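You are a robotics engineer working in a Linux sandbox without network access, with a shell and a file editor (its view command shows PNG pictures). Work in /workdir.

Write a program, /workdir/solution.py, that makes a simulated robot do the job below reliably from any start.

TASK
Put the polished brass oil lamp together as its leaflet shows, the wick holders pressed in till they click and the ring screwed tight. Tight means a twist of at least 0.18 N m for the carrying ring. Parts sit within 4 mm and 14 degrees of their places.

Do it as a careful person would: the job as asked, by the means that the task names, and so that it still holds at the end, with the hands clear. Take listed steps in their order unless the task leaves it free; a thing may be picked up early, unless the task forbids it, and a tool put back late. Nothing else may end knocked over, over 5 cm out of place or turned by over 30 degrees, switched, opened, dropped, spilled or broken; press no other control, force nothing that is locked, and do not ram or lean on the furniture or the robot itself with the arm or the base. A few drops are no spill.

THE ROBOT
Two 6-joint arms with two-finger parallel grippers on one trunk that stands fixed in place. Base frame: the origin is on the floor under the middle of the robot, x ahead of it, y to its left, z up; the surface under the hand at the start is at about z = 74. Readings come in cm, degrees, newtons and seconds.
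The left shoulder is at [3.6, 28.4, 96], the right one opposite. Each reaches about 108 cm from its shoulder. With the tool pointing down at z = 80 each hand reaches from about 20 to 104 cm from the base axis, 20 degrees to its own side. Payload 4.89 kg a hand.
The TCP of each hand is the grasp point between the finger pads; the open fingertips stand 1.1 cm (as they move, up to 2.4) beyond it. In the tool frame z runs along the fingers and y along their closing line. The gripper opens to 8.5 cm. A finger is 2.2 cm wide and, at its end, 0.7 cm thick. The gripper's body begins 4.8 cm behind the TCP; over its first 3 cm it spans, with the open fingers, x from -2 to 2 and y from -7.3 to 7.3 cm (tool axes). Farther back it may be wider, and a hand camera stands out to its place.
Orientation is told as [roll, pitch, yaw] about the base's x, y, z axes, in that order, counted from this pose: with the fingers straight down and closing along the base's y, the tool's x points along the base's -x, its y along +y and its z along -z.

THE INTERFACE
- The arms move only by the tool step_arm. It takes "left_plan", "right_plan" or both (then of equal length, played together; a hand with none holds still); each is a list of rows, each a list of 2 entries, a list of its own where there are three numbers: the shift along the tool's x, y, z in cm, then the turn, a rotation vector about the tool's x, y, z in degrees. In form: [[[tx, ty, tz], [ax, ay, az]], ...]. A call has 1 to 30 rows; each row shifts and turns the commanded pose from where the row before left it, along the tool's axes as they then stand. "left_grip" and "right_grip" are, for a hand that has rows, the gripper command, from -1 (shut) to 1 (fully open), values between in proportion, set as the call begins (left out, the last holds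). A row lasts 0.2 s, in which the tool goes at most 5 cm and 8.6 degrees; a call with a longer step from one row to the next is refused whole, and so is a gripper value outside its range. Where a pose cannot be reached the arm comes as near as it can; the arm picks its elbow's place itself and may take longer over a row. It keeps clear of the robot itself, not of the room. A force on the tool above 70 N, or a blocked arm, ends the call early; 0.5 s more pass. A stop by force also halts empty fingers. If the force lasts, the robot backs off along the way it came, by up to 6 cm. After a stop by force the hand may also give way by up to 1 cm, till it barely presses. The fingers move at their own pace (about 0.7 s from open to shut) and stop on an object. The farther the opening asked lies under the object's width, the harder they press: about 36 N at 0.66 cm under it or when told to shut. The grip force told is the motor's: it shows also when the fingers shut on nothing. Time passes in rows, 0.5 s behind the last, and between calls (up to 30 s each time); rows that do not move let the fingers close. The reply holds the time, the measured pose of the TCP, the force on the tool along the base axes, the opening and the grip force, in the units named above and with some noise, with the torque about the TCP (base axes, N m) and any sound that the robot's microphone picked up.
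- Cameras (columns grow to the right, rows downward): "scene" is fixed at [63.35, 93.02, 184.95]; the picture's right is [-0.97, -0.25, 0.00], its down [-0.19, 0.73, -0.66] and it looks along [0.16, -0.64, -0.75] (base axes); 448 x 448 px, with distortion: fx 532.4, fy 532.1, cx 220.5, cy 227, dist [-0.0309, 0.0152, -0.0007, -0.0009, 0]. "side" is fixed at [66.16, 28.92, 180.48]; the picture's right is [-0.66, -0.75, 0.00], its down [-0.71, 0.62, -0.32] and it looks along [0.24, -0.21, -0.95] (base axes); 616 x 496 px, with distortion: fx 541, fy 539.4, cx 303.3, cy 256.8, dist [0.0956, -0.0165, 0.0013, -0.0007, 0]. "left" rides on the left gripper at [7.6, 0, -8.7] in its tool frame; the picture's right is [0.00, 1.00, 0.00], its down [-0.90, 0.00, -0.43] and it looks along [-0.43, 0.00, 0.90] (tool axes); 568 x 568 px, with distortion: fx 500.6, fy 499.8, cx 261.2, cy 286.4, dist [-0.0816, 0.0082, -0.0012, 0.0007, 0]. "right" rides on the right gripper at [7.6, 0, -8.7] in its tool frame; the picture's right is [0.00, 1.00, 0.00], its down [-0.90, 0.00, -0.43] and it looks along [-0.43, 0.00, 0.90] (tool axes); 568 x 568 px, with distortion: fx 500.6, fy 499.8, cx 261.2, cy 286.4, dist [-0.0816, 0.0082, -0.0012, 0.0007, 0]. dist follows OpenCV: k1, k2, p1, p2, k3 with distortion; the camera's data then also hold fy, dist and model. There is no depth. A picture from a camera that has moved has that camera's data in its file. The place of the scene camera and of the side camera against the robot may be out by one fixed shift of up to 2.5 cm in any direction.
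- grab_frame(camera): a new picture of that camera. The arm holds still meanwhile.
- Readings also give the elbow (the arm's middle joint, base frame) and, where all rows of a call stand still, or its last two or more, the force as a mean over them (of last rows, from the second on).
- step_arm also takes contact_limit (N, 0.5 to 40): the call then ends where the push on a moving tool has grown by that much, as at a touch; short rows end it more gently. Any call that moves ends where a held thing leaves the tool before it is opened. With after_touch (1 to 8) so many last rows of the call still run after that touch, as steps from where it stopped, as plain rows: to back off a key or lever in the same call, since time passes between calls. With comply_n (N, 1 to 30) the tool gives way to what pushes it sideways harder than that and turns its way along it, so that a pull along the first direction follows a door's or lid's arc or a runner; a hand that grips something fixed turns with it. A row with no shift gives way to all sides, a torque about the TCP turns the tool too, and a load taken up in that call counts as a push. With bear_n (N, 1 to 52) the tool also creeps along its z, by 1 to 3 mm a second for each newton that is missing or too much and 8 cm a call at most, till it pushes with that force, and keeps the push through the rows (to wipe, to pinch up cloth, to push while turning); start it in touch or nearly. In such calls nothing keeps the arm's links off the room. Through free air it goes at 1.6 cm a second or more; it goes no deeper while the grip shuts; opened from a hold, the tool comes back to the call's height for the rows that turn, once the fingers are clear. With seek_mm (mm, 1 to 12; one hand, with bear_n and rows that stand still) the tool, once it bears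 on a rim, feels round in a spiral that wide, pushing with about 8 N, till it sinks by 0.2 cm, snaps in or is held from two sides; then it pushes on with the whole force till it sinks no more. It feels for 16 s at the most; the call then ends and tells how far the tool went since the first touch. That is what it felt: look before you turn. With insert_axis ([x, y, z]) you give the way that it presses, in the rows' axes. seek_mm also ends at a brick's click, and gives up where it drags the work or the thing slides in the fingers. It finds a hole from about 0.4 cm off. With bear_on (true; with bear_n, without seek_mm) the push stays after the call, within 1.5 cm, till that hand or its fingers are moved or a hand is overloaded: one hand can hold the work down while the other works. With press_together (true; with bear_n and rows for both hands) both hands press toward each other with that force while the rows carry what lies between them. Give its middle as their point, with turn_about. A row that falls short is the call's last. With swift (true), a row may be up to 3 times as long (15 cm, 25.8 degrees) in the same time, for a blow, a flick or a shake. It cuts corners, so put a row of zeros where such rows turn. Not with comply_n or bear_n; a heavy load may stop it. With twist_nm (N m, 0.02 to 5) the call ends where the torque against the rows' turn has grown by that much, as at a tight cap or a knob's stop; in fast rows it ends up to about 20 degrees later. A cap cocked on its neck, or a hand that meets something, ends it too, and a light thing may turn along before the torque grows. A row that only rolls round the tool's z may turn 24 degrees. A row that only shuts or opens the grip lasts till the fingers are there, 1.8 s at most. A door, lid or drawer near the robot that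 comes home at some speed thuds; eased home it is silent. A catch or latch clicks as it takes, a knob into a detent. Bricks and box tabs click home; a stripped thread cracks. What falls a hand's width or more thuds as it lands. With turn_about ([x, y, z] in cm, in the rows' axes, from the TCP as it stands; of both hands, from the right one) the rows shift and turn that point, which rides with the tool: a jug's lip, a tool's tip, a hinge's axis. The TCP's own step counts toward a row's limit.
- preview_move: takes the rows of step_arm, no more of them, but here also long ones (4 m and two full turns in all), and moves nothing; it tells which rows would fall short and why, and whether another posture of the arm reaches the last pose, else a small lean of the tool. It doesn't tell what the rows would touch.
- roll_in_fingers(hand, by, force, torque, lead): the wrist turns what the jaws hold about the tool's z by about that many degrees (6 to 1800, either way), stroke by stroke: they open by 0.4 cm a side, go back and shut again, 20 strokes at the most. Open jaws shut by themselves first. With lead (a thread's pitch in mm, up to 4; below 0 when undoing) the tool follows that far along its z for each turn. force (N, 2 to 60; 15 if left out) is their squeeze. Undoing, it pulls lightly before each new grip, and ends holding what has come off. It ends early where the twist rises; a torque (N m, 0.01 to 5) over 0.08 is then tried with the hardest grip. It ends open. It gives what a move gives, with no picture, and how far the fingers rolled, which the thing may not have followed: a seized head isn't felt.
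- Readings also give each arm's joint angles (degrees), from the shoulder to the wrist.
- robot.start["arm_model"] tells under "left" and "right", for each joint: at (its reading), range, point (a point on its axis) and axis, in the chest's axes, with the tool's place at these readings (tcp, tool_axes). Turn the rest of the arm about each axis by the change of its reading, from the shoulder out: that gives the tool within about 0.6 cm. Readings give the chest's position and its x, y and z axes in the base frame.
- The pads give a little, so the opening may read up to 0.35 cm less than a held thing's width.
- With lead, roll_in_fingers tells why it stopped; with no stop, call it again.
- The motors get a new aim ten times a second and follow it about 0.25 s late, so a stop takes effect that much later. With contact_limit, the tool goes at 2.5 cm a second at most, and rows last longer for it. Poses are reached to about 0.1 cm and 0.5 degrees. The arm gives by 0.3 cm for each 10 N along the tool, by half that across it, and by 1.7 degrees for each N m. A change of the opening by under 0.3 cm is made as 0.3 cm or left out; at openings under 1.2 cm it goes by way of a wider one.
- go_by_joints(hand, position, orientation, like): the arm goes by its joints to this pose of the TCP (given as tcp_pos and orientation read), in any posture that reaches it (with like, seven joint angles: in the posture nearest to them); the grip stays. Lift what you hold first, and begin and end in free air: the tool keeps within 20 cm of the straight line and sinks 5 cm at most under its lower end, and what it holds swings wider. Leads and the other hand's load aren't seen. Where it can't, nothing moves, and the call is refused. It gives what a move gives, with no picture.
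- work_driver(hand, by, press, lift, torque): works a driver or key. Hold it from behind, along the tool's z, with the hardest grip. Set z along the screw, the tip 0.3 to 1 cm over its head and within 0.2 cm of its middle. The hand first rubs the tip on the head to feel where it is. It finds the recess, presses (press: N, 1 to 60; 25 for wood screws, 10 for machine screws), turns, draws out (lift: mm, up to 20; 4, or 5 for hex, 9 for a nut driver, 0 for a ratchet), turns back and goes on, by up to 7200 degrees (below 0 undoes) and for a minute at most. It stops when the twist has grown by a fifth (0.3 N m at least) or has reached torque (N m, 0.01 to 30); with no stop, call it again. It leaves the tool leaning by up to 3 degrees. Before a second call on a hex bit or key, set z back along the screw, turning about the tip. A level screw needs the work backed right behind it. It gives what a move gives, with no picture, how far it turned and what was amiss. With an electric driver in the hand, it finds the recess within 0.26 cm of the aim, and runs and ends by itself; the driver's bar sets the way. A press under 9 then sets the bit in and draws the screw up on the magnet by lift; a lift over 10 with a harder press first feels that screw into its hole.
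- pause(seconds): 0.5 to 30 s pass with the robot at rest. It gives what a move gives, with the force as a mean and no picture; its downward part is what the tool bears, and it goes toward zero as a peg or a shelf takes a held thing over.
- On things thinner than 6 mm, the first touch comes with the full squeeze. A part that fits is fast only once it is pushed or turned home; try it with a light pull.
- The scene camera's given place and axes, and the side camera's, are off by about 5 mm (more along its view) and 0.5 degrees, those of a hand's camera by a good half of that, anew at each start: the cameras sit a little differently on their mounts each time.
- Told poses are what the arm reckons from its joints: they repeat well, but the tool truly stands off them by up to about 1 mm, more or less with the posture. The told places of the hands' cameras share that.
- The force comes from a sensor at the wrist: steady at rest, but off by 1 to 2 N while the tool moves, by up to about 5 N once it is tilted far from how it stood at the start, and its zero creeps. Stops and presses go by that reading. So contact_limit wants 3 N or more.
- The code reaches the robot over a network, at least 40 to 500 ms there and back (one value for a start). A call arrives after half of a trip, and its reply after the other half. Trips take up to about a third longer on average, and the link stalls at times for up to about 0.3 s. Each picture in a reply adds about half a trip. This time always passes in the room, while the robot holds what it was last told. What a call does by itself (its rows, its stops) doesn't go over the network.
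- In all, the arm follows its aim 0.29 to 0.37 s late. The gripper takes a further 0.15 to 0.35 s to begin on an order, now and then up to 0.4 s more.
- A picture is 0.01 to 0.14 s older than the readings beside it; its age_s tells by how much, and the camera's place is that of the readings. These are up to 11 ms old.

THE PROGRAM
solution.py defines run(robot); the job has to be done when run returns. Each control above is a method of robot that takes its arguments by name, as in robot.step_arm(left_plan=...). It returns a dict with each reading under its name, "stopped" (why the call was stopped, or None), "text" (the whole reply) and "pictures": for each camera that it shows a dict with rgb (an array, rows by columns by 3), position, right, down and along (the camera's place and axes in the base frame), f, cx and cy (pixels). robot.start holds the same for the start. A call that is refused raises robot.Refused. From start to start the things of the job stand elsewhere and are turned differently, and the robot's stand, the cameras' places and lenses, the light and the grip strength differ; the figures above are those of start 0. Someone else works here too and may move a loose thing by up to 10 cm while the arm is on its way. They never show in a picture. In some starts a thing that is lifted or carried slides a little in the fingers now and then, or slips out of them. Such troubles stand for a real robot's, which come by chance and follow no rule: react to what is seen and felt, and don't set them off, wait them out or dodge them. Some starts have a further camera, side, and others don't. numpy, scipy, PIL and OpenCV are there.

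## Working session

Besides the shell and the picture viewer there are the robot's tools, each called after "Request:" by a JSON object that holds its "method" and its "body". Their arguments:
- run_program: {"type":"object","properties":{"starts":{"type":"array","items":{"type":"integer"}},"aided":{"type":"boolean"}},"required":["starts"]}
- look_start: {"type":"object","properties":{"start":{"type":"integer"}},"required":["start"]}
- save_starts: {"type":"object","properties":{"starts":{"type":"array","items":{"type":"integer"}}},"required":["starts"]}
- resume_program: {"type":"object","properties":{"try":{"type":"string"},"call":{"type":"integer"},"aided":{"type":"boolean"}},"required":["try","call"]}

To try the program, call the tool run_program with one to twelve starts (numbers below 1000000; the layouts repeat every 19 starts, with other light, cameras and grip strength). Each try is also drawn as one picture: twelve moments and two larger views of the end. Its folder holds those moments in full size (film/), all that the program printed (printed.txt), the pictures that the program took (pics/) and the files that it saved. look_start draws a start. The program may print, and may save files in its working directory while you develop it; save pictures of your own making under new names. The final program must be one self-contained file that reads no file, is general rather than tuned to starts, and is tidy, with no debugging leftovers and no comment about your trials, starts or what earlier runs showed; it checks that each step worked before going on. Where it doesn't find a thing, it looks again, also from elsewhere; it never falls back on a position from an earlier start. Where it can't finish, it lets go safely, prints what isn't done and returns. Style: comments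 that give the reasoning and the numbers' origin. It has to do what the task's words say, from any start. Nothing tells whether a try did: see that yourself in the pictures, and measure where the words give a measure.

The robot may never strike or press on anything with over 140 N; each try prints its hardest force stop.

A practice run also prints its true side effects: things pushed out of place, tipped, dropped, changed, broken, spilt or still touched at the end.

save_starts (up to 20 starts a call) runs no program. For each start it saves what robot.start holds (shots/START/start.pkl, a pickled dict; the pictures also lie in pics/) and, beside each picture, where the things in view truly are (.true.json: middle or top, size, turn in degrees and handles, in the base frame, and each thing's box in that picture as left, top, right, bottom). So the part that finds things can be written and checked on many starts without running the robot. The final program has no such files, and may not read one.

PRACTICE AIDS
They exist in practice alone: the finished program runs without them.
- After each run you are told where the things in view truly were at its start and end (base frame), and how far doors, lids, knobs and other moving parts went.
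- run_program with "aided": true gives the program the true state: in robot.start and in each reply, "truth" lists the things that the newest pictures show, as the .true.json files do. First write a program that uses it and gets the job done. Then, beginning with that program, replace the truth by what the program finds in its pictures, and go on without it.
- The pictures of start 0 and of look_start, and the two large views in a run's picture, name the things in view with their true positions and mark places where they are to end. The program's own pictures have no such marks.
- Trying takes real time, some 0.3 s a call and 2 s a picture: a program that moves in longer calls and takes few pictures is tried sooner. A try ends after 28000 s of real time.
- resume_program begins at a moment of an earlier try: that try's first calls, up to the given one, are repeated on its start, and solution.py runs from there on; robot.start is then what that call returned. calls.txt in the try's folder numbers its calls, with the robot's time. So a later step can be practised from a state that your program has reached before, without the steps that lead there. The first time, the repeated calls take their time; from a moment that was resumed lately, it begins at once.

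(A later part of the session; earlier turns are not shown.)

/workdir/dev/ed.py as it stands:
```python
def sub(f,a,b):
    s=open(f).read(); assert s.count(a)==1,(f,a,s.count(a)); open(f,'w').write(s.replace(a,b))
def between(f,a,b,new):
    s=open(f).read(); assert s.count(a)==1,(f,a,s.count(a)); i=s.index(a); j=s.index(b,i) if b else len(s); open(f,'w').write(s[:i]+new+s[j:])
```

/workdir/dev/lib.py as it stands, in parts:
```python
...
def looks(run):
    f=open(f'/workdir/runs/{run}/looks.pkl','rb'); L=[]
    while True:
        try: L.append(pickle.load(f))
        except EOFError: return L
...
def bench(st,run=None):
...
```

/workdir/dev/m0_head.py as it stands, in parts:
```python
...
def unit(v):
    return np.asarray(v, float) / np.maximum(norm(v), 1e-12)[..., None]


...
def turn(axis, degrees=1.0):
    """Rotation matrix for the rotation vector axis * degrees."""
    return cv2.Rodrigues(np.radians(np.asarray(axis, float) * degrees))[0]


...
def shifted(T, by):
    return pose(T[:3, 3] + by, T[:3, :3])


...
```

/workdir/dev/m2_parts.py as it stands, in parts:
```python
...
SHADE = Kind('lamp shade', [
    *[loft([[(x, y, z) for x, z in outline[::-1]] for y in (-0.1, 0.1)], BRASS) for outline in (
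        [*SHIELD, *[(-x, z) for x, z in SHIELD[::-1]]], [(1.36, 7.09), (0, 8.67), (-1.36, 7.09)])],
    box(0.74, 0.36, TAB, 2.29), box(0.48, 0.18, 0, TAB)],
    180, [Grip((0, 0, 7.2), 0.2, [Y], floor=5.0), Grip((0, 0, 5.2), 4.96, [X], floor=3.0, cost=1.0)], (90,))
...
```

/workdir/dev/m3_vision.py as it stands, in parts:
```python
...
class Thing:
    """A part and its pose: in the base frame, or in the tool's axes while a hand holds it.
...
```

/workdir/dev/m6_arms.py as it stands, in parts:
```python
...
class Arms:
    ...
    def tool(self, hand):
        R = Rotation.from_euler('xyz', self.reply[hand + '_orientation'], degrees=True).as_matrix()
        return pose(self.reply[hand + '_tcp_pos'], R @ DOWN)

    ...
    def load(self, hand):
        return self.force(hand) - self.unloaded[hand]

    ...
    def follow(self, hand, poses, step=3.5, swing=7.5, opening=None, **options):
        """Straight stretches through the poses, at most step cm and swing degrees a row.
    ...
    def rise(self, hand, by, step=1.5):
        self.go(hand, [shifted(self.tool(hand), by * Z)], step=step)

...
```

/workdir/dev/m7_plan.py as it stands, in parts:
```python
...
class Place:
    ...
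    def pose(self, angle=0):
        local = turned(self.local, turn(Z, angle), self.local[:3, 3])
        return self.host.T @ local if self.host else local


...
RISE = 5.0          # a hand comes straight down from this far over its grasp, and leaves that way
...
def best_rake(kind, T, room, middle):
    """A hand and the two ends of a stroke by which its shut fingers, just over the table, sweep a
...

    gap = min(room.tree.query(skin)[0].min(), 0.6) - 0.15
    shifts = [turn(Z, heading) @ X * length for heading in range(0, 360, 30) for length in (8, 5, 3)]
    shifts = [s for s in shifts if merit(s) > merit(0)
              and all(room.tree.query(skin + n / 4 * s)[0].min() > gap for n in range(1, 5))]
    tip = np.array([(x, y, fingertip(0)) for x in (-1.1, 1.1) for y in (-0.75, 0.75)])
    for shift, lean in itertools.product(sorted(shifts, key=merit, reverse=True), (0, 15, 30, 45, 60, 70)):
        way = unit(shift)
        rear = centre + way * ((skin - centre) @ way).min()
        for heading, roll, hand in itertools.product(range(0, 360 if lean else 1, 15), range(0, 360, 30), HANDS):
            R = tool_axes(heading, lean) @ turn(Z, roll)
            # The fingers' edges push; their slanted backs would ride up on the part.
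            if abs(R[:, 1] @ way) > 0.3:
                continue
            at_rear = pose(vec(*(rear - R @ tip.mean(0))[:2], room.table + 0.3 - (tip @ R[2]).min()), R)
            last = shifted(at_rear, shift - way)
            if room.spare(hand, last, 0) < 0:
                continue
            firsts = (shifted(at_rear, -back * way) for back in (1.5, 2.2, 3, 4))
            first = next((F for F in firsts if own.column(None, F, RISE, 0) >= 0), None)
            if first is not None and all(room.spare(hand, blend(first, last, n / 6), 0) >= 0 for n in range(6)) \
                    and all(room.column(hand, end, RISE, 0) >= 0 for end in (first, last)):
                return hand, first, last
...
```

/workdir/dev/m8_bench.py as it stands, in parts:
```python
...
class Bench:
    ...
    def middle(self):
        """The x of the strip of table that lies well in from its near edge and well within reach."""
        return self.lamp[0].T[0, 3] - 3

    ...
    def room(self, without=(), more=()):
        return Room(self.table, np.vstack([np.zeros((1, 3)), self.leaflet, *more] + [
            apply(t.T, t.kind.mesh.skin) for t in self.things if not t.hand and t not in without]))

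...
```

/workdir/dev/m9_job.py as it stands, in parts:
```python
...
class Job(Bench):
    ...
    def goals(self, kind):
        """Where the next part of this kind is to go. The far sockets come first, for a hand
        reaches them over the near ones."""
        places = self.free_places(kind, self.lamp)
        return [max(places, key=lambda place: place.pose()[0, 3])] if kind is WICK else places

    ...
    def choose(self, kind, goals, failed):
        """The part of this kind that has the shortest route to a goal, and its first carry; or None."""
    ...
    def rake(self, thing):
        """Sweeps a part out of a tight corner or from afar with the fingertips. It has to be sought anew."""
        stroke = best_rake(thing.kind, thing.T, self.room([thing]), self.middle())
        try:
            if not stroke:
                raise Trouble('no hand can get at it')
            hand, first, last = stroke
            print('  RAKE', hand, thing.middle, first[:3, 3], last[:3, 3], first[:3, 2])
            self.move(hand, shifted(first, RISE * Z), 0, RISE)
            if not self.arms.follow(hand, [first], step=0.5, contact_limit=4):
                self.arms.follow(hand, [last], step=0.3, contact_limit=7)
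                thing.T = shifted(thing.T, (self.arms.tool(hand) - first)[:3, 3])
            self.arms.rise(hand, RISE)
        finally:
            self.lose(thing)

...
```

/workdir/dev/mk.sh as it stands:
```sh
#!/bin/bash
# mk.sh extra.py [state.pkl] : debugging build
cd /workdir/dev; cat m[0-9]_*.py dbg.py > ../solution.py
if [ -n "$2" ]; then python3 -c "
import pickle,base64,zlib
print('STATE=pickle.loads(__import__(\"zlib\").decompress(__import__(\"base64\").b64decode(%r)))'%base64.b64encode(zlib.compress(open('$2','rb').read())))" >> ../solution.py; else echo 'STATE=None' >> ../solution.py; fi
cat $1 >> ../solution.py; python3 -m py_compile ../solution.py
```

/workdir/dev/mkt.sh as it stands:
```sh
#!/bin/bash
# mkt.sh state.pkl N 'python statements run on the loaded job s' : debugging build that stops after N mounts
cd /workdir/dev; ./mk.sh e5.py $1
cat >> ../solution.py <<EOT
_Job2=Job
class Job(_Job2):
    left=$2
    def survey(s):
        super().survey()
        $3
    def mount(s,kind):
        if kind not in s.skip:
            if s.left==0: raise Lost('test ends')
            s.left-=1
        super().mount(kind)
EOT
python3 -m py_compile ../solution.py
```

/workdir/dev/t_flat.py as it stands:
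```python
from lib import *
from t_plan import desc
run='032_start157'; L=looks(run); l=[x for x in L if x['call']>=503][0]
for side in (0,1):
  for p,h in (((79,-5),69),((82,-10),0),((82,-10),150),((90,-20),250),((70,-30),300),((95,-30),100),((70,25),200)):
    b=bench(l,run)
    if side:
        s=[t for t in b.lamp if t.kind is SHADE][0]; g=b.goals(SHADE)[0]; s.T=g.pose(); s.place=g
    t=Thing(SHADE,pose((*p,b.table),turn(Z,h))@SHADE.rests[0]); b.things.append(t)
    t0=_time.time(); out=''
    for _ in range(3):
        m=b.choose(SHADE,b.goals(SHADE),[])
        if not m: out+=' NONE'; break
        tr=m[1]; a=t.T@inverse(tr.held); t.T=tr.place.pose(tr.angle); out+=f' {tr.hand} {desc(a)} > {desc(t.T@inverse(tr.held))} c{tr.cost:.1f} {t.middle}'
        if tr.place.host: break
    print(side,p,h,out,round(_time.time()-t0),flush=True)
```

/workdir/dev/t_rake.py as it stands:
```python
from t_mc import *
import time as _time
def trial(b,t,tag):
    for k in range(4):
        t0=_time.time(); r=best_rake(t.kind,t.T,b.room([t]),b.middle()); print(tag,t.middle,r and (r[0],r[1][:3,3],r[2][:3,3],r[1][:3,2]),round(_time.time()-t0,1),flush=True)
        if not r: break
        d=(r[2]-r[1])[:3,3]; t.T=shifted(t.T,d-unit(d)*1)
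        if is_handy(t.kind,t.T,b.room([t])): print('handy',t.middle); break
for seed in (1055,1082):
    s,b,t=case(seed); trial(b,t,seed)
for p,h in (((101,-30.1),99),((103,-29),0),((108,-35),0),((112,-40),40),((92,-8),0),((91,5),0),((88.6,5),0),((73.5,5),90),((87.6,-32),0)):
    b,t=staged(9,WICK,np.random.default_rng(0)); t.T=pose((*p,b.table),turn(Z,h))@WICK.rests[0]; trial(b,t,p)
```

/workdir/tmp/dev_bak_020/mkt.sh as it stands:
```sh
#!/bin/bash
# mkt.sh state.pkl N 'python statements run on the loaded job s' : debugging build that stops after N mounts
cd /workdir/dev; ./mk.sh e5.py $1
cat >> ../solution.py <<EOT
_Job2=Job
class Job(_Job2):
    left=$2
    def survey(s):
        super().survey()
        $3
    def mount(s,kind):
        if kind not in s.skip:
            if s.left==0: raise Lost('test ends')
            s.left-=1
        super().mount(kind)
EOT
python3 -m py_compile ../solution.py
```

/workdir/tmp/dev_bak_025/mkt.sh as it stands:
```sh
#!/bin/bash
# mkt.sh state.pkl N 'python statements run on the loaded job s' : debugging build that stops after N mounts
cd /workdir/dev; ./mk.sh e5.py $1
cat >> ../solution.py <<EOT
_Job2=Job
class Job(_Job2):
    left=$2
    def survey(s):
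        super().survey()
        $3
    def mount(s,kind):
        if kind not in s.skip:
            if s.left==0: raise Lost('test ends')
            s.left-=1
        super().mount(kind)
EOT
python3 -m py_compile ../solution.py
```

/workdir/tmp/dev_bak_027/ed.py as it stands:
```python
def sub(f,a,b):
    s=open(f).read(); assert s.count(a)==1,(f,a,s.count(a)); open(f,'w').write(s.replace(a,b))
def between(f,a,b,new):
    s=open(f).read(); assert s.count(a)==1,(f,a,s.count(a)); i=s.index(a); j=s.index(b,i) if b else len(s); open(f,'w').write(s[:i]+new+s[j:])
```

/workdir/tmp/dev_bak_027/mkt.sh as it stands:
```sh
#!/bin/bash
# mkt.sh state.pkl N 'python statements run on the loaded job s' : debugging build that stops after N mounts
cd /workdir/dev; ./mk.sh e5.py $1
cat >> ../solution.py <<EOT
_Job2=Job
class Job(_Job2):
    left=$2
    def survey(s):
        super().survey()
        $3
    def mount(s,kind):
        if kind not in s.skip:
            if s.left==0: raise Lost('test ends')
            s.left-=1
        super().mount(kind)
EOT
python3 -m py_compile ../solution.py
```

View /workdir/tmp/flat.png

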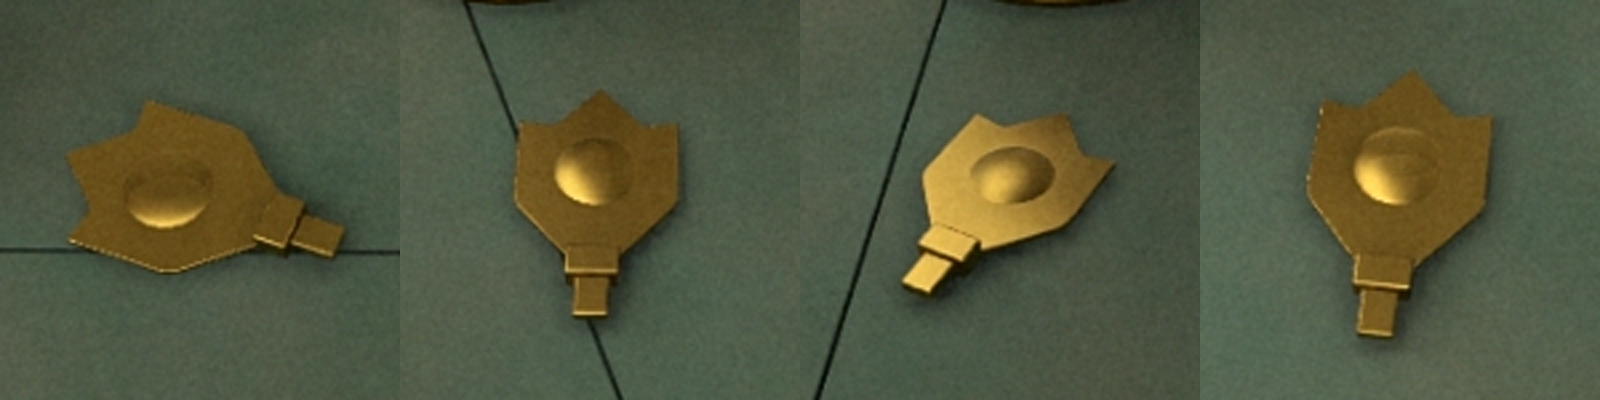

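```bash
cd /workdir/dev; sed -i 's/^from t_plan import desc/from t_plan import desc\nimport time as _time/' t_flat.py; python3 t_flat.py
```

```text
0 (79, -5) 69  right h-21 l-28 > h89 l62 c5.4 [80.98  2.45 87.39] 3
0 (82, -10) 0  right h-90 l-44 > h89 l46 c4.0 [80.98  2.45 87.39] 0
0 (82, -10) 150  right h-120 l0 > h0 l0 c6.6 [ 82.   -10.    74.35] right h0 l40 > h-91 l-50 c3.8 [80.98  2.45 87.39] 2
0 (90, -20) 250  right h-20 l28 > h-91 l-62 c5.3 [80.98  2.45 87.39] 2
0 (70, -30) 300  right h30 l44 > h-91 l-46 c3.8 [80.98  2.45 87.39] 0
0 (95, -30) 100  right h10 l-0 > h-60 l-0 c6.6 [ 82.   -10.    74.35] right h-60 l-44 > h89 l46 c3.8 [80.98  2.45 87.39] 2
0 (70, 25) 200  left h-70 l0 > h30 l0 c6.4 [68.   26.   74.35] right h30 l44 > h-91 l-46 c3.7 [80.98  2.45 87.39] 3
1 (79, -5) 69  right h159 l-0 > h30 l0 c7.0 [68.   26.   74.35] left h30 l44 > h89 l-46 c3.8 [81.13 17.65 87.37] 3
1 (82, -10) 0  right h90 l0 > h0 l-0 c6.4 [ 82.   -10.    74.35] left h0 l40 > h89 l-50 c3.8 [81.13 17.65 87.37] 2
1 (82, -10) 150  right h-120 l0 > h0 l0 c6.6 [ 82.   -10.    74.35] left h0 l40 > h89 l-50 c3.8 [81.13 17.65 87.37] 2
1 (90, -20) 250  right h-20 l0 > h0 l0 c6.4 [ 82.   -10.    74.35] left h0 l40 > h89 l-50 c3.8 [81.13 17.65 87.37] 2
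1 (70, -30) 300  right h30 l0 > h0 l0 c6.3 [ 82.   -10.    74.35] left h0 l40 > h89 l-50 c3.8 [81.13 17.65 87.37] 2
1 (95, -30) 100  right h10 l-0 > h150 l-0 c6.7 [ 82.   -10.    74.35] left h-30 l44 > h89 l-46 c3.6 [81.13 17.65 87.37] 2
1 (70, 25) 200  left h-70 l44 > h89 l-46 c4.0 [81.13 17.65 87.37] 0
```

```bash
cd /workdir/dev; ./mkt.sh ../runs/028_start157/state_455.pkl 2 "$(cat /workdir/tmp/drop.txt)"
```

```text
(no output)
```

Request:
{"method": "resume_program", "body": {"try": "028_start157", "call": 455, "aided": true}}

```text
start 157: the program ran to its end; ended at 1689 s after 238 calls; force stops 0; side effects: none; picture: runs/033_start157/film.png
truly, at the start (base frame, cm): baluster middle [65.6, 25.1, 76.3], turned 5.0 degrees; drip pan middle [78.6, 27.1, 74.9], turned 49.0 degrees; shade bracket middle [71.4, 40.3, 74.7], turned 179.0 degrees; oil font middle [87.2, -4.7, 75.8], turned 22.0 degrees; font lid middle [64.0, 18.3, 76.1], turned -77.0 degrees; lamp shade middle [85.0, -24.2, 78.6], turned -90.0 degrees; lamp shade middle [85.0, -29.8, 78.6], turned -90.0 degrees; wick holder middle [97.0, -22.3, 74.7], turned -156.0 degrees; wick holder middle [61.8, -7.6, 74.7], turned 136.0 degrees; wick holder middle [83.9, -15.2, 74.7], turned 128.0 degrees; wick holder middle [92.5, -33.8, 74.7], turned -13.0 degrees; carrying ring middle [94.6, 19.4, 74.9], turned 152.0 degrees; lamp foot middle [81.0, 10.0, 83.5], turned -90.0 degrees
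truly, at the end (base frame, cm): baluster middle [81.0, 10.0, 78.9], turned 4.0 degrees; drip pan middle [81.1, 10.0, 82.1], turned 36.0 degrees; shade bracket middle [81.1, 10.0, 83.7], turned -90.0 degrees; oil font middle [81.1, 10.0, 86.2], turned -1.0 degrees; font lid middle [81.1, 10.0, 90.1], turned -75.0 degrees; lamp shade middle [71.1, 8.1, 74.3], turned -87.0 degrees; lamp shade middle [81.2, 17.6, 87.4], turned -90.0 degrees; wick holder middle [97.0, -22.2, 74.7], turned 114.0 degrees; wick holder middle [85.1, 13.9, 88.6], turned 128.0 degrees; wick holder middle [85.0, 5.9, 88.5], turned -136.0 degrees; wick holder middle [79.1, 11.8, 82.3], turned 71.0 degrees; carrying ring middle [81.1, 10.0, 94.9], turned 51.0 degrees
506 lamp shade: stopped in row 9 (left hand): the held thing left the tool; the commanded pose is now the measured one
692 Stopped: the lamp shade would not go on. Not done: lamp shade.
```

```bash
cd /workdir/dev; f=$(ls -d ../runs/*_start157 | tail -1)/log.txt; n=$(grep -n "== state lamp shade" $f | head -1 | cut -d: -f1); tail -n +$n $f | grep -v "seated" | cut -c1-200 | head -70
```

```text
#   == state lamp shade at call 486
487 992.7 R 15  [68.53, -10.96, 99.18] h-0 l2 F [0.1, 0.3, 0.4] [-0.04, 0.0, 0.0] 2.4  
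488 994.5 R 1 {'grip': 1.0} [68.53, -10.96, 99.16] h-0 l2 F [0.28, 0.35, 0.43] [-0.06, 0.06, 0.0] 8.51  
489 picture right
#   detected lamp shade [79.61 -3.6  74.35] [0.96]
490 997.5 R 10  [75.14, -20.34, 99.16] h70 l2 F [-0.1, 0.6, 0.3] [-0.08, -0.04, 0.0] 8.51  
491 picture right
#   detected lamp shade [79.62 -3.59 74.35] [0.99 0.93]
#   CARRY lamp shade left grip 1 h-114 l-24 > h30 l-24 7.2 [79.62 -3.59 74.35] [71.75 28.17 74.35]
492 1004.6 R 16  [47.83, -51.85, 105.95] h0 l0 F [0.7, 0.8, -0.1] [-0.1, 0.09, -0.01] 8.51  
493 1006.0 L 1 {'grip': 0.68} [68.7, 29.96, 92.95] h-45 l49 F [2.08, 1.22, 0.44] [-0.04, 0.2, -0.27] 7.23  
494 1012.6 L 29  [79.97, -2.73, 81.47] h-114 l-24 F [0.9, 0.8, -0.9] [-0.05, 0.11, 0.05] 7.23  
495 picture left
#   seen lamp shade [ 0.19 -0.08  0.  ] [  0.95 220.  ]
496 1015.1 L 4 {'contact_limit': 6} [80.24, -2.82, 77.29] h-115 l-24 F [1.0, 0.9, -0.4] [-0.08, 0.13, 0.04] 7.23  
497 1016.9 L 5 {'contact_limit': 5} [80.22, -2.82, 76.47] h-115 l-24 F [0.3, 0.5, -0.9] [0.0, 0.04, 0.02] 7.23  
#   down None [ 0.03  0.02 -0.  ]
498 1019.1 L 1 {'grip': -1.0} [80.23, -2.82, 76.5] h-115 l-24 F [0.36, 0.66, -0.92] [-0.04, 0.06, 0.02] 4.99  
499 1020.0 L 1  [80.23, -2.82, 76.5] h-115 l-24 F [0.33, 0.69, -0.89] [-0.01, 0.03, 0.01] 4.96  
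500 1021.0 L 1  [80.23, -2.82, 76.5] h-115 l-24 F [0.36, 0.71, -0.89] [-0.05, 0.03, 0.01] 4.99  
501 1021.9 L 1  [80.23, -2.82, 76.5] h-115 l-24 F [0.34, 0.69, -0.9] [-0.03, 0.05, 0.01] 4.96  
502 1022.8 L 1  [80.23, -2.82, 76.5] h-115 l-24 F [0.37, 0.68, -0.86] [-0.04, 0.04, 0.01] 4.96  
503 1024.6 L 5  [80.24, -2.8, 81.46] h-115 l-24 F [0.3, 0.3, -0.9] [-0.03, 0.05, 0.0] 4.96  
504 picture left HELD lamp shade [0.04 0.05 0.01] tilt -3
#   held 4.96 [-0.15  0.   -0.  ] [ 2.72 -0.8  -0.3 ] (0.9451476793248945, 237)
505 1031.7 L 30  [75.59, 9.81, 104.07] h-68 l-15 F [0.9, 0.2, -0.9] [0.0, 0.12, 0.05] 4.96  
506 1033.9 L 30  [73.78, 15.3, 103.98] h-40 l-14 F [0.2, 0.4, 0.6] [-0.06, -0.01, 0.03] 1.92 stopped in row 9 (left hand): the held thing left the tool; the commanded pose is now the measured one ['he
# lamp shade: stopped in row 9 (left hand): the held thing left the tool; the commanded pose is now the measured one
507 1034.8 L 1 {'grip': -1.0} [73.77, 15.31, 104.01] h-40 l-14 F [0.18, -0.03, 0.61] [0.03, -0.01, 0.01] 0.0  
508 1035.8 L 1  [73.77, 15.31, 104.01] h-40 l-14 F [0.2, -0.01, 0.64] [-0.03, -0.02, 0.02] 0.0  
509 1036.7 L 1 {'grip': -1.0} [73.77, 15.31, 104.01] h-40 l-14 F [0.19, 0.02, 0.59] [0.01, -0.02, 0.02] 0.0  
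510 1037.7 L 1  [73.77, 15.31, 104.01] h-40 l-14 F [0.17, -0.01, 0.61] [-0.01, -0.04, 0.02] 0.0  
511 1039.0 L 1 {'grip': -0.65} [73.77, 15.32, 104.01] h-40 l-14 F [0.21, -0.02, 0.58] [0.0, 0.01, 0.02] 1.47  
512 1040.1 L 2  [73.77, 15.33, 107.03] h-40 l-14 F [0.0, 0.0, 0.1] [0.01, 0.0, 0.0] 1.47  
513 1041.9 L 1 {'grip': 1.0} [73.77, 15.32, 107.04] h-40 l-14 F [0.06, 0.05, 0.06] [0.03, 0.02, 0.0] 8.51  
514 1043.8 L 6  [64.9, 14.48, 99.16] h0 l2 F [0.4, 0.3, 0.2] [-0.01, 0.06, -0.01] 8.51  
515 picture left OFF lamp shade [10.03  9.59 13.08] tilt -93 true [71.1, 8.1, 74.3] t93 y-87.0
#   detected lamp shade [71.03  8.19 74.35] [0.99]
516 1047.0 L 10  [71.4, 5.21, 99.1] h70 l3 F [0.6, -0.1, 0.0] [0.01, 0.1, 0.0] 8.51  
517 picture left
#   detected lamp shade [71.05  8.17 74.35] [0.99 0.97]
#   RAKE left [71.05  8.17 74.35] [72.67 13.4  76.77] [69.92  8.63 76.77] [ 0.43 -0.25 -0.87]
518 1062.0 L 1 {'grip': -1.0} [71.39, 5.22, 99.11] h70 l3 F [0.65, -0.01, -0.04] [0.0, 0.13, 0.01] 0.0  
519 1063.0 L 1  [71.39, 5.22, 99.11] h70 l3 F [0.69, 0.01, -0.01] [0.0, 0.1, 0.0] 0.0  
520 1069.7 L 30  [72.66, 13.38, 102.06] h-120 l0 F [0.8, 0.9, -0.2] [-0.1, 0.07, -0.1] 0.0  
521 1071.8 L 7  [72.59, 13.26, 81.75] h-120 l0 F [1.8, 1.2, -0.3] [-0.16, 0.19, -0.14] 0.0  
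522 1074.6 L 10 {'contact_limit': 4} [72.71, 13.5, 76.76] h-120 l-0 F [0.9, 0.8, 0.2] [-0.09, 0.09, -0.1] 0.0  
523 1079.1 L 19 {'contact_limit': 7} [69.82, 8.55, 76.79] h-120 l-0 F [1.1, 1.8, -0.7] [-0.23, 0.09, -0.18] 0.0  
524 1080.7 L 4  [69.79, 8.55, 81.75] h-120 l-0 F [1.6, 0.8, -0.7] [-0.12, 0.14, -0.14] 0.0  
525 1082.5 L 1 {'grip': 1.0} [69.79, 8.55, 81.76] h-120 l-0 F [1.68, 0.78, -0.74] [-0.11, 0.15, -0.15] 8.51  
526 1086.9 L 18  [58.39, 3.39, 99.2] h-0 l2 F [1.4, 0.2, -0.9] [-0.02, 0.17, -0.01] 8.51  
527 picture left
#   detected lamp shade [71.    8.16 74.35] [0.98]
528 1090.1 L 10  [64.84, -6.04, 99.13] h70 l2 F [0.6, 0.4, 0.9] [-0.07, 0.07, 0.0] 8.51  
529 picture left
#   detected lamp shade [71.    8.14 74.35] [0.99 0.94]
#   RAKE left [71.    8.14 74.35] [72.62 13.37 76.77] [69.87  8.6  76.77] [ 0.43 -0.25 -0.87]
530 1104.7 L 1 {'grip': -1.0} [64.85, -6.0, 99.15] h70 l2 F [0.72, 0.52, 0.9] [-0.09, 0.07, 0.0] 0.0  
531 1105.7 L 1  [64.85, -6.0, 99.15] h70 l2 F [0.78, 0.54, 0.9] [-0.09, 0.09, 0.0] 0.0  
532 1112.4 L 30  [72.54, 13.37, 105.0] h-120 l-0 F [1.6, 0.7, -0.2] [-0.07, 0.15, -0.12] 0.0  
533 1114.7 L 8  [72.55, 13.42, 81.85] h-120 l-0 F [1.8, 1.6, -1.1] [-0.22, 0.14, -0.18] 0.0  
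534 1117.7 L 11 {'contact_limit': 4} [72.56, 13.39, 76.82] h-120 l-0 F [1.7, 1.3, 0.2] [-0.14, 0.19, -0.14] 0.0  
535 1122.2 L 19 {'contact_limit': 7} [69.9, 8.59, 76.82] h-120 l-0 F [1.2, 1.8, -0.2] [-0.21, 0.12, -0.18] 0.0  
536 1123.8 L 4  [69.88, 8.59, 81.82] h-120 l-0 F [2.1, 1.5, -0.2] [-0.18, 0.22, -0.2] 0.0  
537 1125.6 L 1 {'grip': 1.0} [69.86, 8.62, 81.8] h-120 l0 F [2.75, 1.72, -0.67] [-0.26, 0.27, -0.25] 8.51  
538 1130.0 L 18  [58.32, 3.31, 99.19] h-0 l3 F [1.0, 0.0, 0.3] [0.02, 0.14, 0.0] 8.51  
539 picture left
#   detected lamp shade [71.    8.16 74.35] [0.99]
540 1133.2 L 10  [64.97, -5.91, 99.16] h70 l3 F [0.4, 0.5, 0.2] [-0.07, 0.06, 0.0] 8.51  
541 picture left
```

```bash
cd /workdir/dev; python3 - <<'E'
from ed import *
sub('m7_plan.py',"""        rear = centre + way * ((skin - centre) @ way).min()
""","""        off_line = np.abs((skin - centre) @ np.cross(Z, way))
        rear = centre + way * ((skin - centre) @ way)[off_line < 0.75].min()
""")
sub('m7_plan.py',"room.table + 0.3 - (tip","room.table + 0.15 - (tip")
E
cat > t_rake2.py <<'E'
from lib import *
from t_plan import desc
import time as _time
run='033_start157'; L=looks(run); l=[x for x in L if x['call']>=517][0]
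b=bench(l,run); t=Thing(SHADE,pose((71.05,8.17,b.table),turn(Z,183))@SHADE.rests[0]); b.things.append(t)
for h in (183,3):
  t.T=pose((71.05,8.17,b.table),turn(Z,h))@SHADE.rests[0]
  for k in range(4):
    t0=_time.time(); r=best_rake(t.kind,t.T,b.room([t]),b.middle()); print(t.middle,r and (r[0],r[1][:3,3],r[2][:3,3],r[1][:3,2]),round(_time.time()-t0,1),flush=True)
    if not r: break
    d=(r[2]-r[1])[:3,3]; t.T=shifted(t.T,d-unit(d)*1)
    if b.choose(SHADE,b.goals(SHADE),[]): print('ok',t.middle); break
E
python3 t_rake2.py; python3 t_rake.py; grep "== state" ../runs/033_start157/log.txt
```

```text
[71.05  8.17 74.35] ('left', array([72.66, 13.39, 76.62]), array([69.91,  8.63, 76.62]), array([ 0.43, -0.25, -0.87])) 0.4
ok [68.8   4.27 74.35]
[71.05  8.17 74.35] ('left', array([72.11, 12.11, 76.84]), array([69.01,  6.74, 76.84]), array([ 0.5 ,  0.  , -0.87])) 0.3
ok [68.45  3.67 74.35]
1055 [89.25  5.94 74.72] ('right', array([87.28,  3.08, 76.7 ]), array([92.04,  5.83, 76.7 ]), array([ 0.  ,  0.71, -0.71])) 3.6
1055 [93.15  8.19 74.72] ('left', array([93.15, 12.56, 76.5 ]), array([93.15,  7.06, 76.5 ]), array([-0.  , -0.87, -0.5 ])) 0.4
1055 [93.15  3.69 74.72] ('right', array([94.01,  5.18, 76.79]), array([89.41, -2.79, 76.79]), array([ 0.25,  0.43, -0.87])) 0.1
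handy [89.05 -3.42 74.72]
1082 [95.49  4.98 74.79] None 4.3
(101, -30.1) [101.   -30.1   74.74] ('right', array([103.14, -30.08,  76.53]), array([ 97.77, -33.18,  76.53]), array([ 0.43,  0.75, -0.5 ])) 1.6
handy [ 96.5  -32.7   74.74]
(103, -29) [103.   -29.    74.74] ('right', array([104.72, -29.22,  76.53]), array([ 96.75, -33.82,  76.53]), array([ 0.43,  0.75, -0.5 ])) 0.7
handy [ 95.9  -33.1   74.74]
(108, -35) [108.   -35.    74.74] ('right', array([109.28, -34.26,  76.66]), array([101.32, -38.86,  76.66]), array([ 0.61,  0.35, -0.71])) 0.1
(108, -35) [100.9  -39.1   74.74] ('right', array([101.74, -36.55,  76.82]), array([ 97.49, -43.91,  76.82]), array([ 0.26,  0.  , -0.97])) 0.0
handy [ 97.15 -45.6   74.74]
(112, -40) [112.   -40.    74.74] None 2.0
(92, -8) [92.   -8.   74.74] ('right', array([91.37, -4.95, 76.7 ]), array([ 91.37, -13.45,  76.7 ]), array([ 0.26,  0.  , -0.97])) 3.1
(92, -8) [ 92.   -15.5   74.74] ('right', array([ 92.23, -18.  ,  76.86]), array([ 89.48, -13.24,  76.86]), array([ 0.5 ,  0.  , -0.87])) 2.5
handy [ 89.75 -11.6   74.74]
(91, 5) [91.    5.   74.74] None 2.8
(88.6, 5) [88.6   5.   74.74] None 2.9
(73.5, 5) [73.5   5.   74.74] ('left', array([72.92,  3.03, 76.73]), array([68.67, 10.39, 76.73]), array([ 0.71,  0.  , -0.71])) 0.4
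handy [69.75 11.5  74.74]
(87.6, -32) [ 87.6  -32.    74.74] None 7.1
#   == state lamp shade at call 486
```

```bash
cd /workdir/dev; python3 - <<'E'
from ed import *
sub('m9_job.py',"""            if not self.arms.follow(hand, [first], step=0.5, contact_limit=4):
                self.arms.follow(hand, [last], step=0.3, contact_limit=7)
                thing.T = shifted(thing.T, (self.arms.tool(hand) - first)[:3, 3])
            self.arms.rise(hand, RISE)
""","""            # A shade lies only 0.2 high, so the fingertips feel for the table and skim it.
            arms.follow(hand, [shifted(first, Z)], step=0.5, contact_limit=4) or arms.follow(
                hand, [shifted(first, -0.4 * Z)], step=0.1, contact_limit=4)
            high = arms.tool(hand)[2, 3] - first[2, 3]
            if high < 0.2:
                arms.follow(hand, [shifted(last, (high + 0.05) * Z)], step=0.3, contact_limit=8)
                thing.T = shifted(thing.T, (arms.tool(hand) - first)[:3, 3])
            arms.rise(hand, RISE)
""")
sub('m9_job.py',"""            arms.follow(hand, [shifted(first, Z)], step=0.5, contact_limit=4) or arms.follow(
                hand, [shifted(first, -0.4 * Z)], step=0.1, contact_limit=4)
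""","""            arms.follow(hand, [shifted(first, -0.4 * Z)], step=0.2, contact_limit=4)
""")
sub('m9_job.py',"        stroke = best_rake(thing.kind, thing.T, self.room([thing]), self.middle())","        arms, stroke = self.arms, best_rake(thing.kind, thing.T, self.room([thing]), self.middle())")
E
python3 - <<'E'
import pickle
from lib import *
L=looks('033_start157'); l=[x for x in L if x['call']>=527][0]
st=pickle.load(open('/workdir/runs/033_start157/state_486.pkl','rb')); st['call']=526
pickle.dump(st,open('/workdir/tmp/st.pkl','wb'))
E
sed -n 38,44p ../runs/033_start157/calls.txt; tail -2 ../runs/033_start157/calls.txt;  ./mkt.sh /workdir/tmp/st.pkl 2 's.last_seen=vec(71,8,74)'
```

```text
38 59.2 s grab_frame
39 75.4 s step_arm
40 79.3 s step_arm
41 79.4 s grab_frame
42 82.0 s step_arm
43 83.7 s step_arm
44 85.9 s step_arm
692 1684.3 s step_arm
693 1689.2 s step_arm
```

Request:
{"method": "resume_program", "body": {"try": "033_start157", "call": 526, "aided": true}}

```text
start 157: the program ran to its end; ended at 1359 s after 137 calls; force stops 0; side effects: none; picture: runs/034_start157/film.png
truly, at the start (base frame, cm): baluster middle [65.6, 25.1, 76.3], turned 5.0 degrees; drip pan middle [78.6, 27.1, 74.9], turned 49.0 degrees; shade bracket middle [71.4, 40.3, 74.7], turned 179.0 degrees; oil font middle [87.2, -4.7, 75.8], turned 22.0 degrees; font lid middle [64.0, 18.3, 76.1], turned -77.0 degrees; lamp shade middle [85.0, -24.2, 78.6], turned -90.0 degrees; lamp shade middle [85.0, -29.8, 78.6], turned -90.0 degrees; wick holder middle [97.0, -22.3, 74.7], turned -156.0 degrees; wick holder middle [61.8, -7.6, 74.7], turned 136.0 degrees; wick holder middle [83.9, -15.2, 74.7], turned 128.0 degrees; wick holder middle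 [92.5, -33.8, 74.7], turned -13.0 degrees; carrying ring middle [94.6, 19.4, 74.9], turned 152.0 degrees; lamp foot middle [81.0, 10.0, 83.5], turned -90.0 degrees
truly, at the end (base frame, cm): baluster middle [81.0, 10.0, 78.9], turned 4.0 degrees; drip pan middle [81.1, 10.0, 82.1], turned 36.0 degrees; shade bracket middle [81.1, 10.0, 83.7], turned -90.0 degrees; oil font middle [81.1, 10.0, 86.2], turned -1.0 degrees; font lid middle [81.1, 10.0, 90.1], turned -75.0 degrees; lamp shade middle [81.0, 2.4, 87.4], turned -90.0 degrees; lamp shade middle [81.2, 17.6, 87.4], turned -90.0 degrees; wick holder middle [77.1, 14.0, 88.5], turned -142.0 degrees; wick holder middle [85.1, 13.9, 88.6], turned 128.0 degrees; wick holder middle [85.0, 5.9, 88.6], turned -136.0 degrees; wick holder middle [79.1, 11.8, 82.3], turned 71.0 degrees; carrying ring middle [81.1, 10.0, 94.9], turned 51.0 degrees
562 all on, t = 1173.4
566 wick holder: it has left its place
566 wick holder: it has left its place
660 Stopped: test ends. Not done: wick holder.
```

```bash
cd /workdir/dev; f=$(ls -d ../runs/*_start157 | tail -1)/log.txt; grep -v "seated" $f | cut -c1-200 | grep -v "R 1  \[\|L 1  \[" | head -90
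```

```text
527 1093.4 L 10  [61.13, 7.98, 99.14] h0 l2 F [0.1, 0.7, -0.7] [-0.07, -0.01, -0.02] 8.51  
528 picture left OFF lamp shade [13.73 -1.81 13.08] tilt -93 true [67.4, 19.5, 74.3] t93 y-149.0 OFF wick holder [-11.97  28.2   13.86] tilt -90 true [97.0, -22.2, 74.7] t90 y114.0 OFF wick holder [-1
#   detected lamp shade [67.27 19.5  74.35] [1.]
529 1096.7 L 10  [67.7, -1.33, 99.19] h70 l2 F [1.0, 0.8, -0.2] [-0.1, 0.12, 0.01] 8.51  
530 picture left
#   detected lamp shade [67.28 19.51 74.35] [1.   0.97]
#   CARRY lamp shade right grip 1 h31 l44 > h-91 l-46 3.6 [67.28 19.51 74.35] [81.    2.48 83.06]
531 1103.2 L 23  [47.9, 51.98, 105.93] h0 l0 F [1.0, -0.1, 0.1] [0.03, 0.12, 0.0] 8.51  
532 1104.7 R 1 {'grip': 0.68} [47.88, -51.88, 105.94] h0 l0 F [-0.01, 0.72, 0.04] [-0.09, -0.06, -0.01] 7.23  
533 1111.4 R 30  [67.46, 15.95, 90.82] h30 l43 F [-0.4, -1.2, 0.1] [0.1, -0.09, 0.06] 7.23  
534 1112.9 R 4  [65.85, 18.73, 81.25] h31 l44 F [-0.3, -0.8, -0.3] [0.08, -0.14, 0.03] 7.23  
535 picture right
#   seen lamp shade [-0.09 -0.09  0.  ] [  0.86 211.  ]
536 1115.5 R 4 {'contact_limit': 6} [65.88, 18.66, 77.18] h30 l44 F [-0.4, -0.5, 0.0] [0.02, -0.13, 0.01] 7.23  
537 1117.3 R 5 {'contact_limit': 5} [65.88, 18.65, 76.35] h30 l44 F [-0.3, -1.1, 0.1] [0.09, -0.11, 0.08] 7.23  
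#   down None [ 0.03  0.   -0.01]
538 1119.5 R 1 {'grip': -1.0} [65.87, 18.66, 76.36] h30 l44 F [-0.57, -1.08, 0.23] [0.08, -0.15, 0.04] 4.99  
540 1122.1 R 5  [65.79, 18.6, 81.37] h30 l44 F [-0.7, -1.0, -1.2] [0.12, -0.2, 0.03] 4.99  
541 picture right HELD lamp shade [-0.2  -0.14  0.06] tilt -3
#   held 4.99 [-0.01 -0.07 -0.1 ] [ 2.55  0.52 -0.18] (0.9896907216494846, 194)
542 1123.9 R 4  [73.1, 23.6, 81.42] h30 l44 F [-0.7, -1.7, -0.7] [0.16, -0.17, 0.1] 4.99  
543 1130.8 R 30  [80.62, 1.51, 110.39] h-86 l-47 F [-1.2, 0.1, -1.9] [0.1, -0.2, -0.14] 4.99  
544 1132.9 R 7  [81.0, 0.32, 93.86] h-91 l-49 F [-0.5, -0.1, -1.5] [0.1, -0.13, -0.05] 4.99  
545 1134.9 R 6 {'contact_limit': 6} [80.96, 0.41, 90.81] h-91 l-49 F [-1.2, -0.2, -1.8] [0.13, -0.2, -0.12] 4.99  
546 1139.3 L 18  [64.13, 7.03, 93.0] h-15 l49 F [2.5, 2.7, -0.5] [-0.26, 0.18, -0.38] 8.51  
547 picture left HELD lamp shade [-0.02  0.01  0.68] tilt -1 true [81.0, 2.5, 88.6] t1 y-91.0
548 picture right
#   swept 0 [-0.41 -0.    0.37] [-0.35  0.52  0.21] 0.53 147 0.96 123
#   swept 0 [-0.39 -0.01  0.35] [-0.33  0.54  0.24] 0.53 147 0.94 125
#   swept 1.8 [-0.43 -0.01  0.39] [-0.36  0.56  0.28] 0.53 147 0.97 122
#   find_lamp False 0.78 0.06 [0.78 0.06] [ 0. -0.  0.] [0. 0. 0.]
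#   lined [ 0.04 -0.01  0.61] [0.64 0.03 0.56] [array([ 0.6, -0.4, -0.4,  0. , -0.5,  0.1]), array([-1. , -0.1, -1.3,  0. , -0.4,  0. ])] [array([ 0.91, 22.  ]), array([ 0.85, 27.  ]), array([  0.98, 
549 1145.2 R 2 {'contact_limit': 6} [81.01, 0.33, 91.56] h-90 l-49 F [-1.0, -0.3, -2.3] [0.2, -0.18, -0.1] 4.99  
550 picture left HELD lamp shade [-0.02 -0.07  0.01] tilt -1 OFF wick holder [-11.97  28.11  13.87] tilt -90 true [97.0, -22.2, 74.7] t90 y114.0 OFF wick holder [-1.9   2.26  6.24] tilt -90 true [79.1
551 picture right
#   find_lamp False 0.79 0.1 [0.79 0.1 ] [-0.  0.  0.] [-0.  0. -0.]
#   lined [ 0.   -0.02  0.  ] [ 0.   -0.25  0.17] [array([ 0.1,  0.3, -0. , -0.3, -0. , -0.2]), array([-1.2, -0.1, -1.1, -0.1, -0.5,  0.1])] [array([ 0.63, 41.  ]), array([ 0.71, 35.  ]), array([  1.,
552 1150.9 R 4 {'contact_limit': 6} [81.02, 0.47, 91.48] h-90 l-49 F [-1.0, -0.3, -1.9] [0.16, -0.19, -0.11] 4.99  
553 1152.5 R 4 {'contact_limit': 6} [81.02, 0.33, 91.5] h-90 l-49 F [-0.8, -0.3, -2.0] [0.18, -0.17, -0.07] 4.99  
554 1154.0 R 4 {'contact_limit': 6} [80.99, 0.38, 91.48] h-90 l-49 F [-0.7, -0.2, -1.4] [0.1, -0.15, -0.07] 4.99  
555 1159.8 R 24 {'contact_limit': 6} [80.97, 0.32, 89.58] h-90 l-49 F [-0.9, 0.4, -0.1] [0.13, -0.21, -0.1] 4.99 stopped in row 24 (right hand): TOUCH 
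#   lowered [-0.05 -0.04  0.03] [-0.2  0.6  1.3]
556 1161.1 R 1 {'grip': 0.68} [80.97, 0.32, 89.58] h-90 l-49 F [-0.63, -0.14, -0.7] [0.07, -0.15, -0.06] 7.17  
557 1162.2 R 2  [80.97, 0.32, 92.6] h-90 l-49 F [-0.7, -0.6, -1.7] [0.23, -0.15, -0.07] 7.17  
558 picture right OFF wick holder [-11.94  28.09  13.87] tilt -90 true [97.0, -22.2, 74.7] t90 y114.0 OFF wick holder [-1.87  2.24  6.24] tilt -90 true [79.1, 11.8, 82.3] t90 y71.0
559 1167.2 L 18  [47.91, 51.98, 106.0] h0 l0 F [1.0, 0.8, 0.5] [-0.1, 0.14, 0.01] 8.51  
560 1168.7 R 1 {'grip': 1.0} [80.97, 0.33, 92.6] h-90 l-49 F [-1.08, -0.41, -1.78] [0.25, -0.2, -0.14] 8.51  
561 1173.4 R 20  [63.18, 14.84, 103.4] h-35 l35 F [1.2, 0.4, 0.7] [-0.03, 0.15, -0.11] 8.51  
562 picture right
#   find_lamp False 0.78 0.11 [0.79 0.08] [-0.02  0.04  0.  ] [-0.   -0.   -0.29]
#   == state lamp shade at call 562
# all on, t = 1173.4
563 1177.5 R 3  [64.46, 21.52, 105.39] h-35 l30 F [0.4, 0.1, 0.4] [0.0, 0.06, -0.05] 8.51  
564 picture right
565 1180.5 R 11  [64.61, -1.73, 105.35] h35 l29 F [-0.5, -0.6, -0.3] [0.07, -0.14, 0.0] 8.51  
566 picture right
#   inspect wick holder 0.8 25
#   inspect wick holder 0.79 28
#   inspect wick holder 0.07 28
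# wick holder: it has left its place
#   inspect wick holder 0.04 26
# wick holder: it has left its place
#   inspect lamp shade 0.97 129
#   inspect lamp shade 0.89 126
567 1183.2 R 7  [67.1, 5.94, 99.16] h0 l2 F [0.1, 0.1, 0.4] [-0.02, 0.0, -0.01] 8.51  
568 picture right OFF wick holder [5.98 2.07 6.25] tilt -90 true [79.1, 11.8, 82.3] t90 y71.0
569 1186.6 R 10  [73.71, -3.39, 99.17] h70 l2 F [-0.2, 1.2, -0.1] [-0.19, -0.04, -0.01] 8.51  
570 picture right
571 1191.4 R 16  [70.07, 13.0, 99.11] h-45 l2 F [0.3, 0.1, 0.6] [-0.01, 0.02, 0.0] 8.51  
572 picture right
573 1193.8 R 4  [60.83, 15.31, 93.73] h-30 l24 F [0.1, 0.1, 0.8] [0.01, 0.04, -0.03] 8.51  
574 picture right
#   detected wick holder [ 97.05 -22.42  74.72] [1.]
575 1197.3 R 9  [60.97, -3.46, 93.65] h30 l25 F [0.0, -0.2, -0.5] [0.03, -0.05, 0.0] 8.51  
576 picture right
577 1201.2 R 10  [61.96, 5.74, 99.1] h-35 l2 F [0.2, 0.4, -0.2] [-0.05, 0.02, -0.01] 8.51  
578 picture right
579 1205.5 R 10  [61.79, -5.67, 99.14] h35 l2 F [-0.4, 0.9, 0.1] [-0.15, -0.05, -0.01] 8.51  
580 picture right
581 1208.7 R 9  [60.43, 23.71, 99.16] h-10 l2 F [-0.4, 0.3, -0.1] [-0.04, -0.06, 0.0] 8.51  
582 picture right
583 1211.6 R 7  [61.92, 16.34, 99.13] h35 l3 F [-0.2, 0.9, -0.5] [-0.13, -0.04, 0.0] 8.51  
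584 picture right
585 1214.3 R 7  [75.23, 3.44, 102.67] h-10 l14 F [-0.2, 0.3, 0.3] [-0.07, -0.02, -0.03] 8.51  
586 picture right
#   detected wick holder [ 97.09 -22.39  74.72] [0.97]
587 1217.4 R 7  [86.9, -5.63, 99.21] h35 l3 F [-0.3, 1.0, -0.2] [-0.14, -0.06, 0.0] 8.51  
588 picture right
589 1223.1 L 17  [86.83, 27.74, 99.19] h-35 l3 F [0.2, 0.8, -0.3] [-0.12, 0.02, 0.01] 8.51  
590 picture left
```

```bash
cd /workdir/dev; ./mkt.sh ../runs/028_start157/state_383.pkl 0 'for w in sorted([t for t in s.loose() if t.kind is WICK], key=lambda t:-t.middle[0]): s.rake(w); s.search([WICK])'
```

```text
(no output)
```

Request:
{"method": "resume_program", "body": {"try": "028_start157", "call": 383, "aided": true}}

```text
start 157: the program ran to its end; ended at 869 s after 23 calls; force stops 0; side effects: none; picture: runs/035_start157/film.png
truly, at the start (base frame, cm): baluster middle [65.6, 25.1, 76.3], turned 5.0 degrees; drip pan middle [78.6, 27.1, 74.9], turned 49.0 degrees; shade bracket middle [71.4, 40.3, 74.7], turned 179.0 degrees; oil font middle [87.2, -4.7, 75.8], turned 22.0 degrees; font lid middle [64.0, 18.3, 76.1], turned -77.0 degrees; lamp shade middle [85.0, -24.2, 78.6], turned -90.0 degrees; lamp shade middle [85.0, -29.8, 78.6], turned -90.0 degrees; wick holder middle [97.0, -22.3, 74.7], turned -156.0 degrees; wick holder middle [61.8, -7.6, 74.7], turned 136.0 degrees; wick holder middle [83.9, -15.2, 74.7], turned 128.0 degrees; wick holder middle [92.5, -33.8, 74.7], turned -13.0 degrees; carrying ring middle [94.6, 19.4, 74.9], turned 152.0 degrees; lamp foot middle [81.0, 10.0, 83.5], turned -90.0 degrees
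truly, at the end (base frame, cm): drip pan middle [81.1, 10.0, 82.1], turned 36.0 degrees; shade bracket middle [81.1, 10.0, 83.7], turned -90.0 degrees; oil font middle [81.1, 10.0, 86.2], turned -1.0 degrees; font lid middle [81.1, 10.0, 90.1], turned -75.0 degrees; lamp shade middle [85.0, -24.2, 78.6], turned -90.0 degrees; lamp shade middle [85.0, -29.8, 78.6], turned -90.0 degrees; wick holder middle [93.8, -14.9, 74.7], turned -73.0 degrees; wick holder middle [85.1, 13.9, 88.6], turned 128.0 degrees; wick holder middle [85.0, 5.9, 88.5], turned -136.0 degrees; wick holder middle [89.7, -41.2, 74.7], turned -101.0 degrees; carrying ring middle [81.1, 10.0, 94.9], turned 51.0 degrees
405 Stopped: test ends. Not done: wick holder, wick holder, lamp shade, lamp shade.
```

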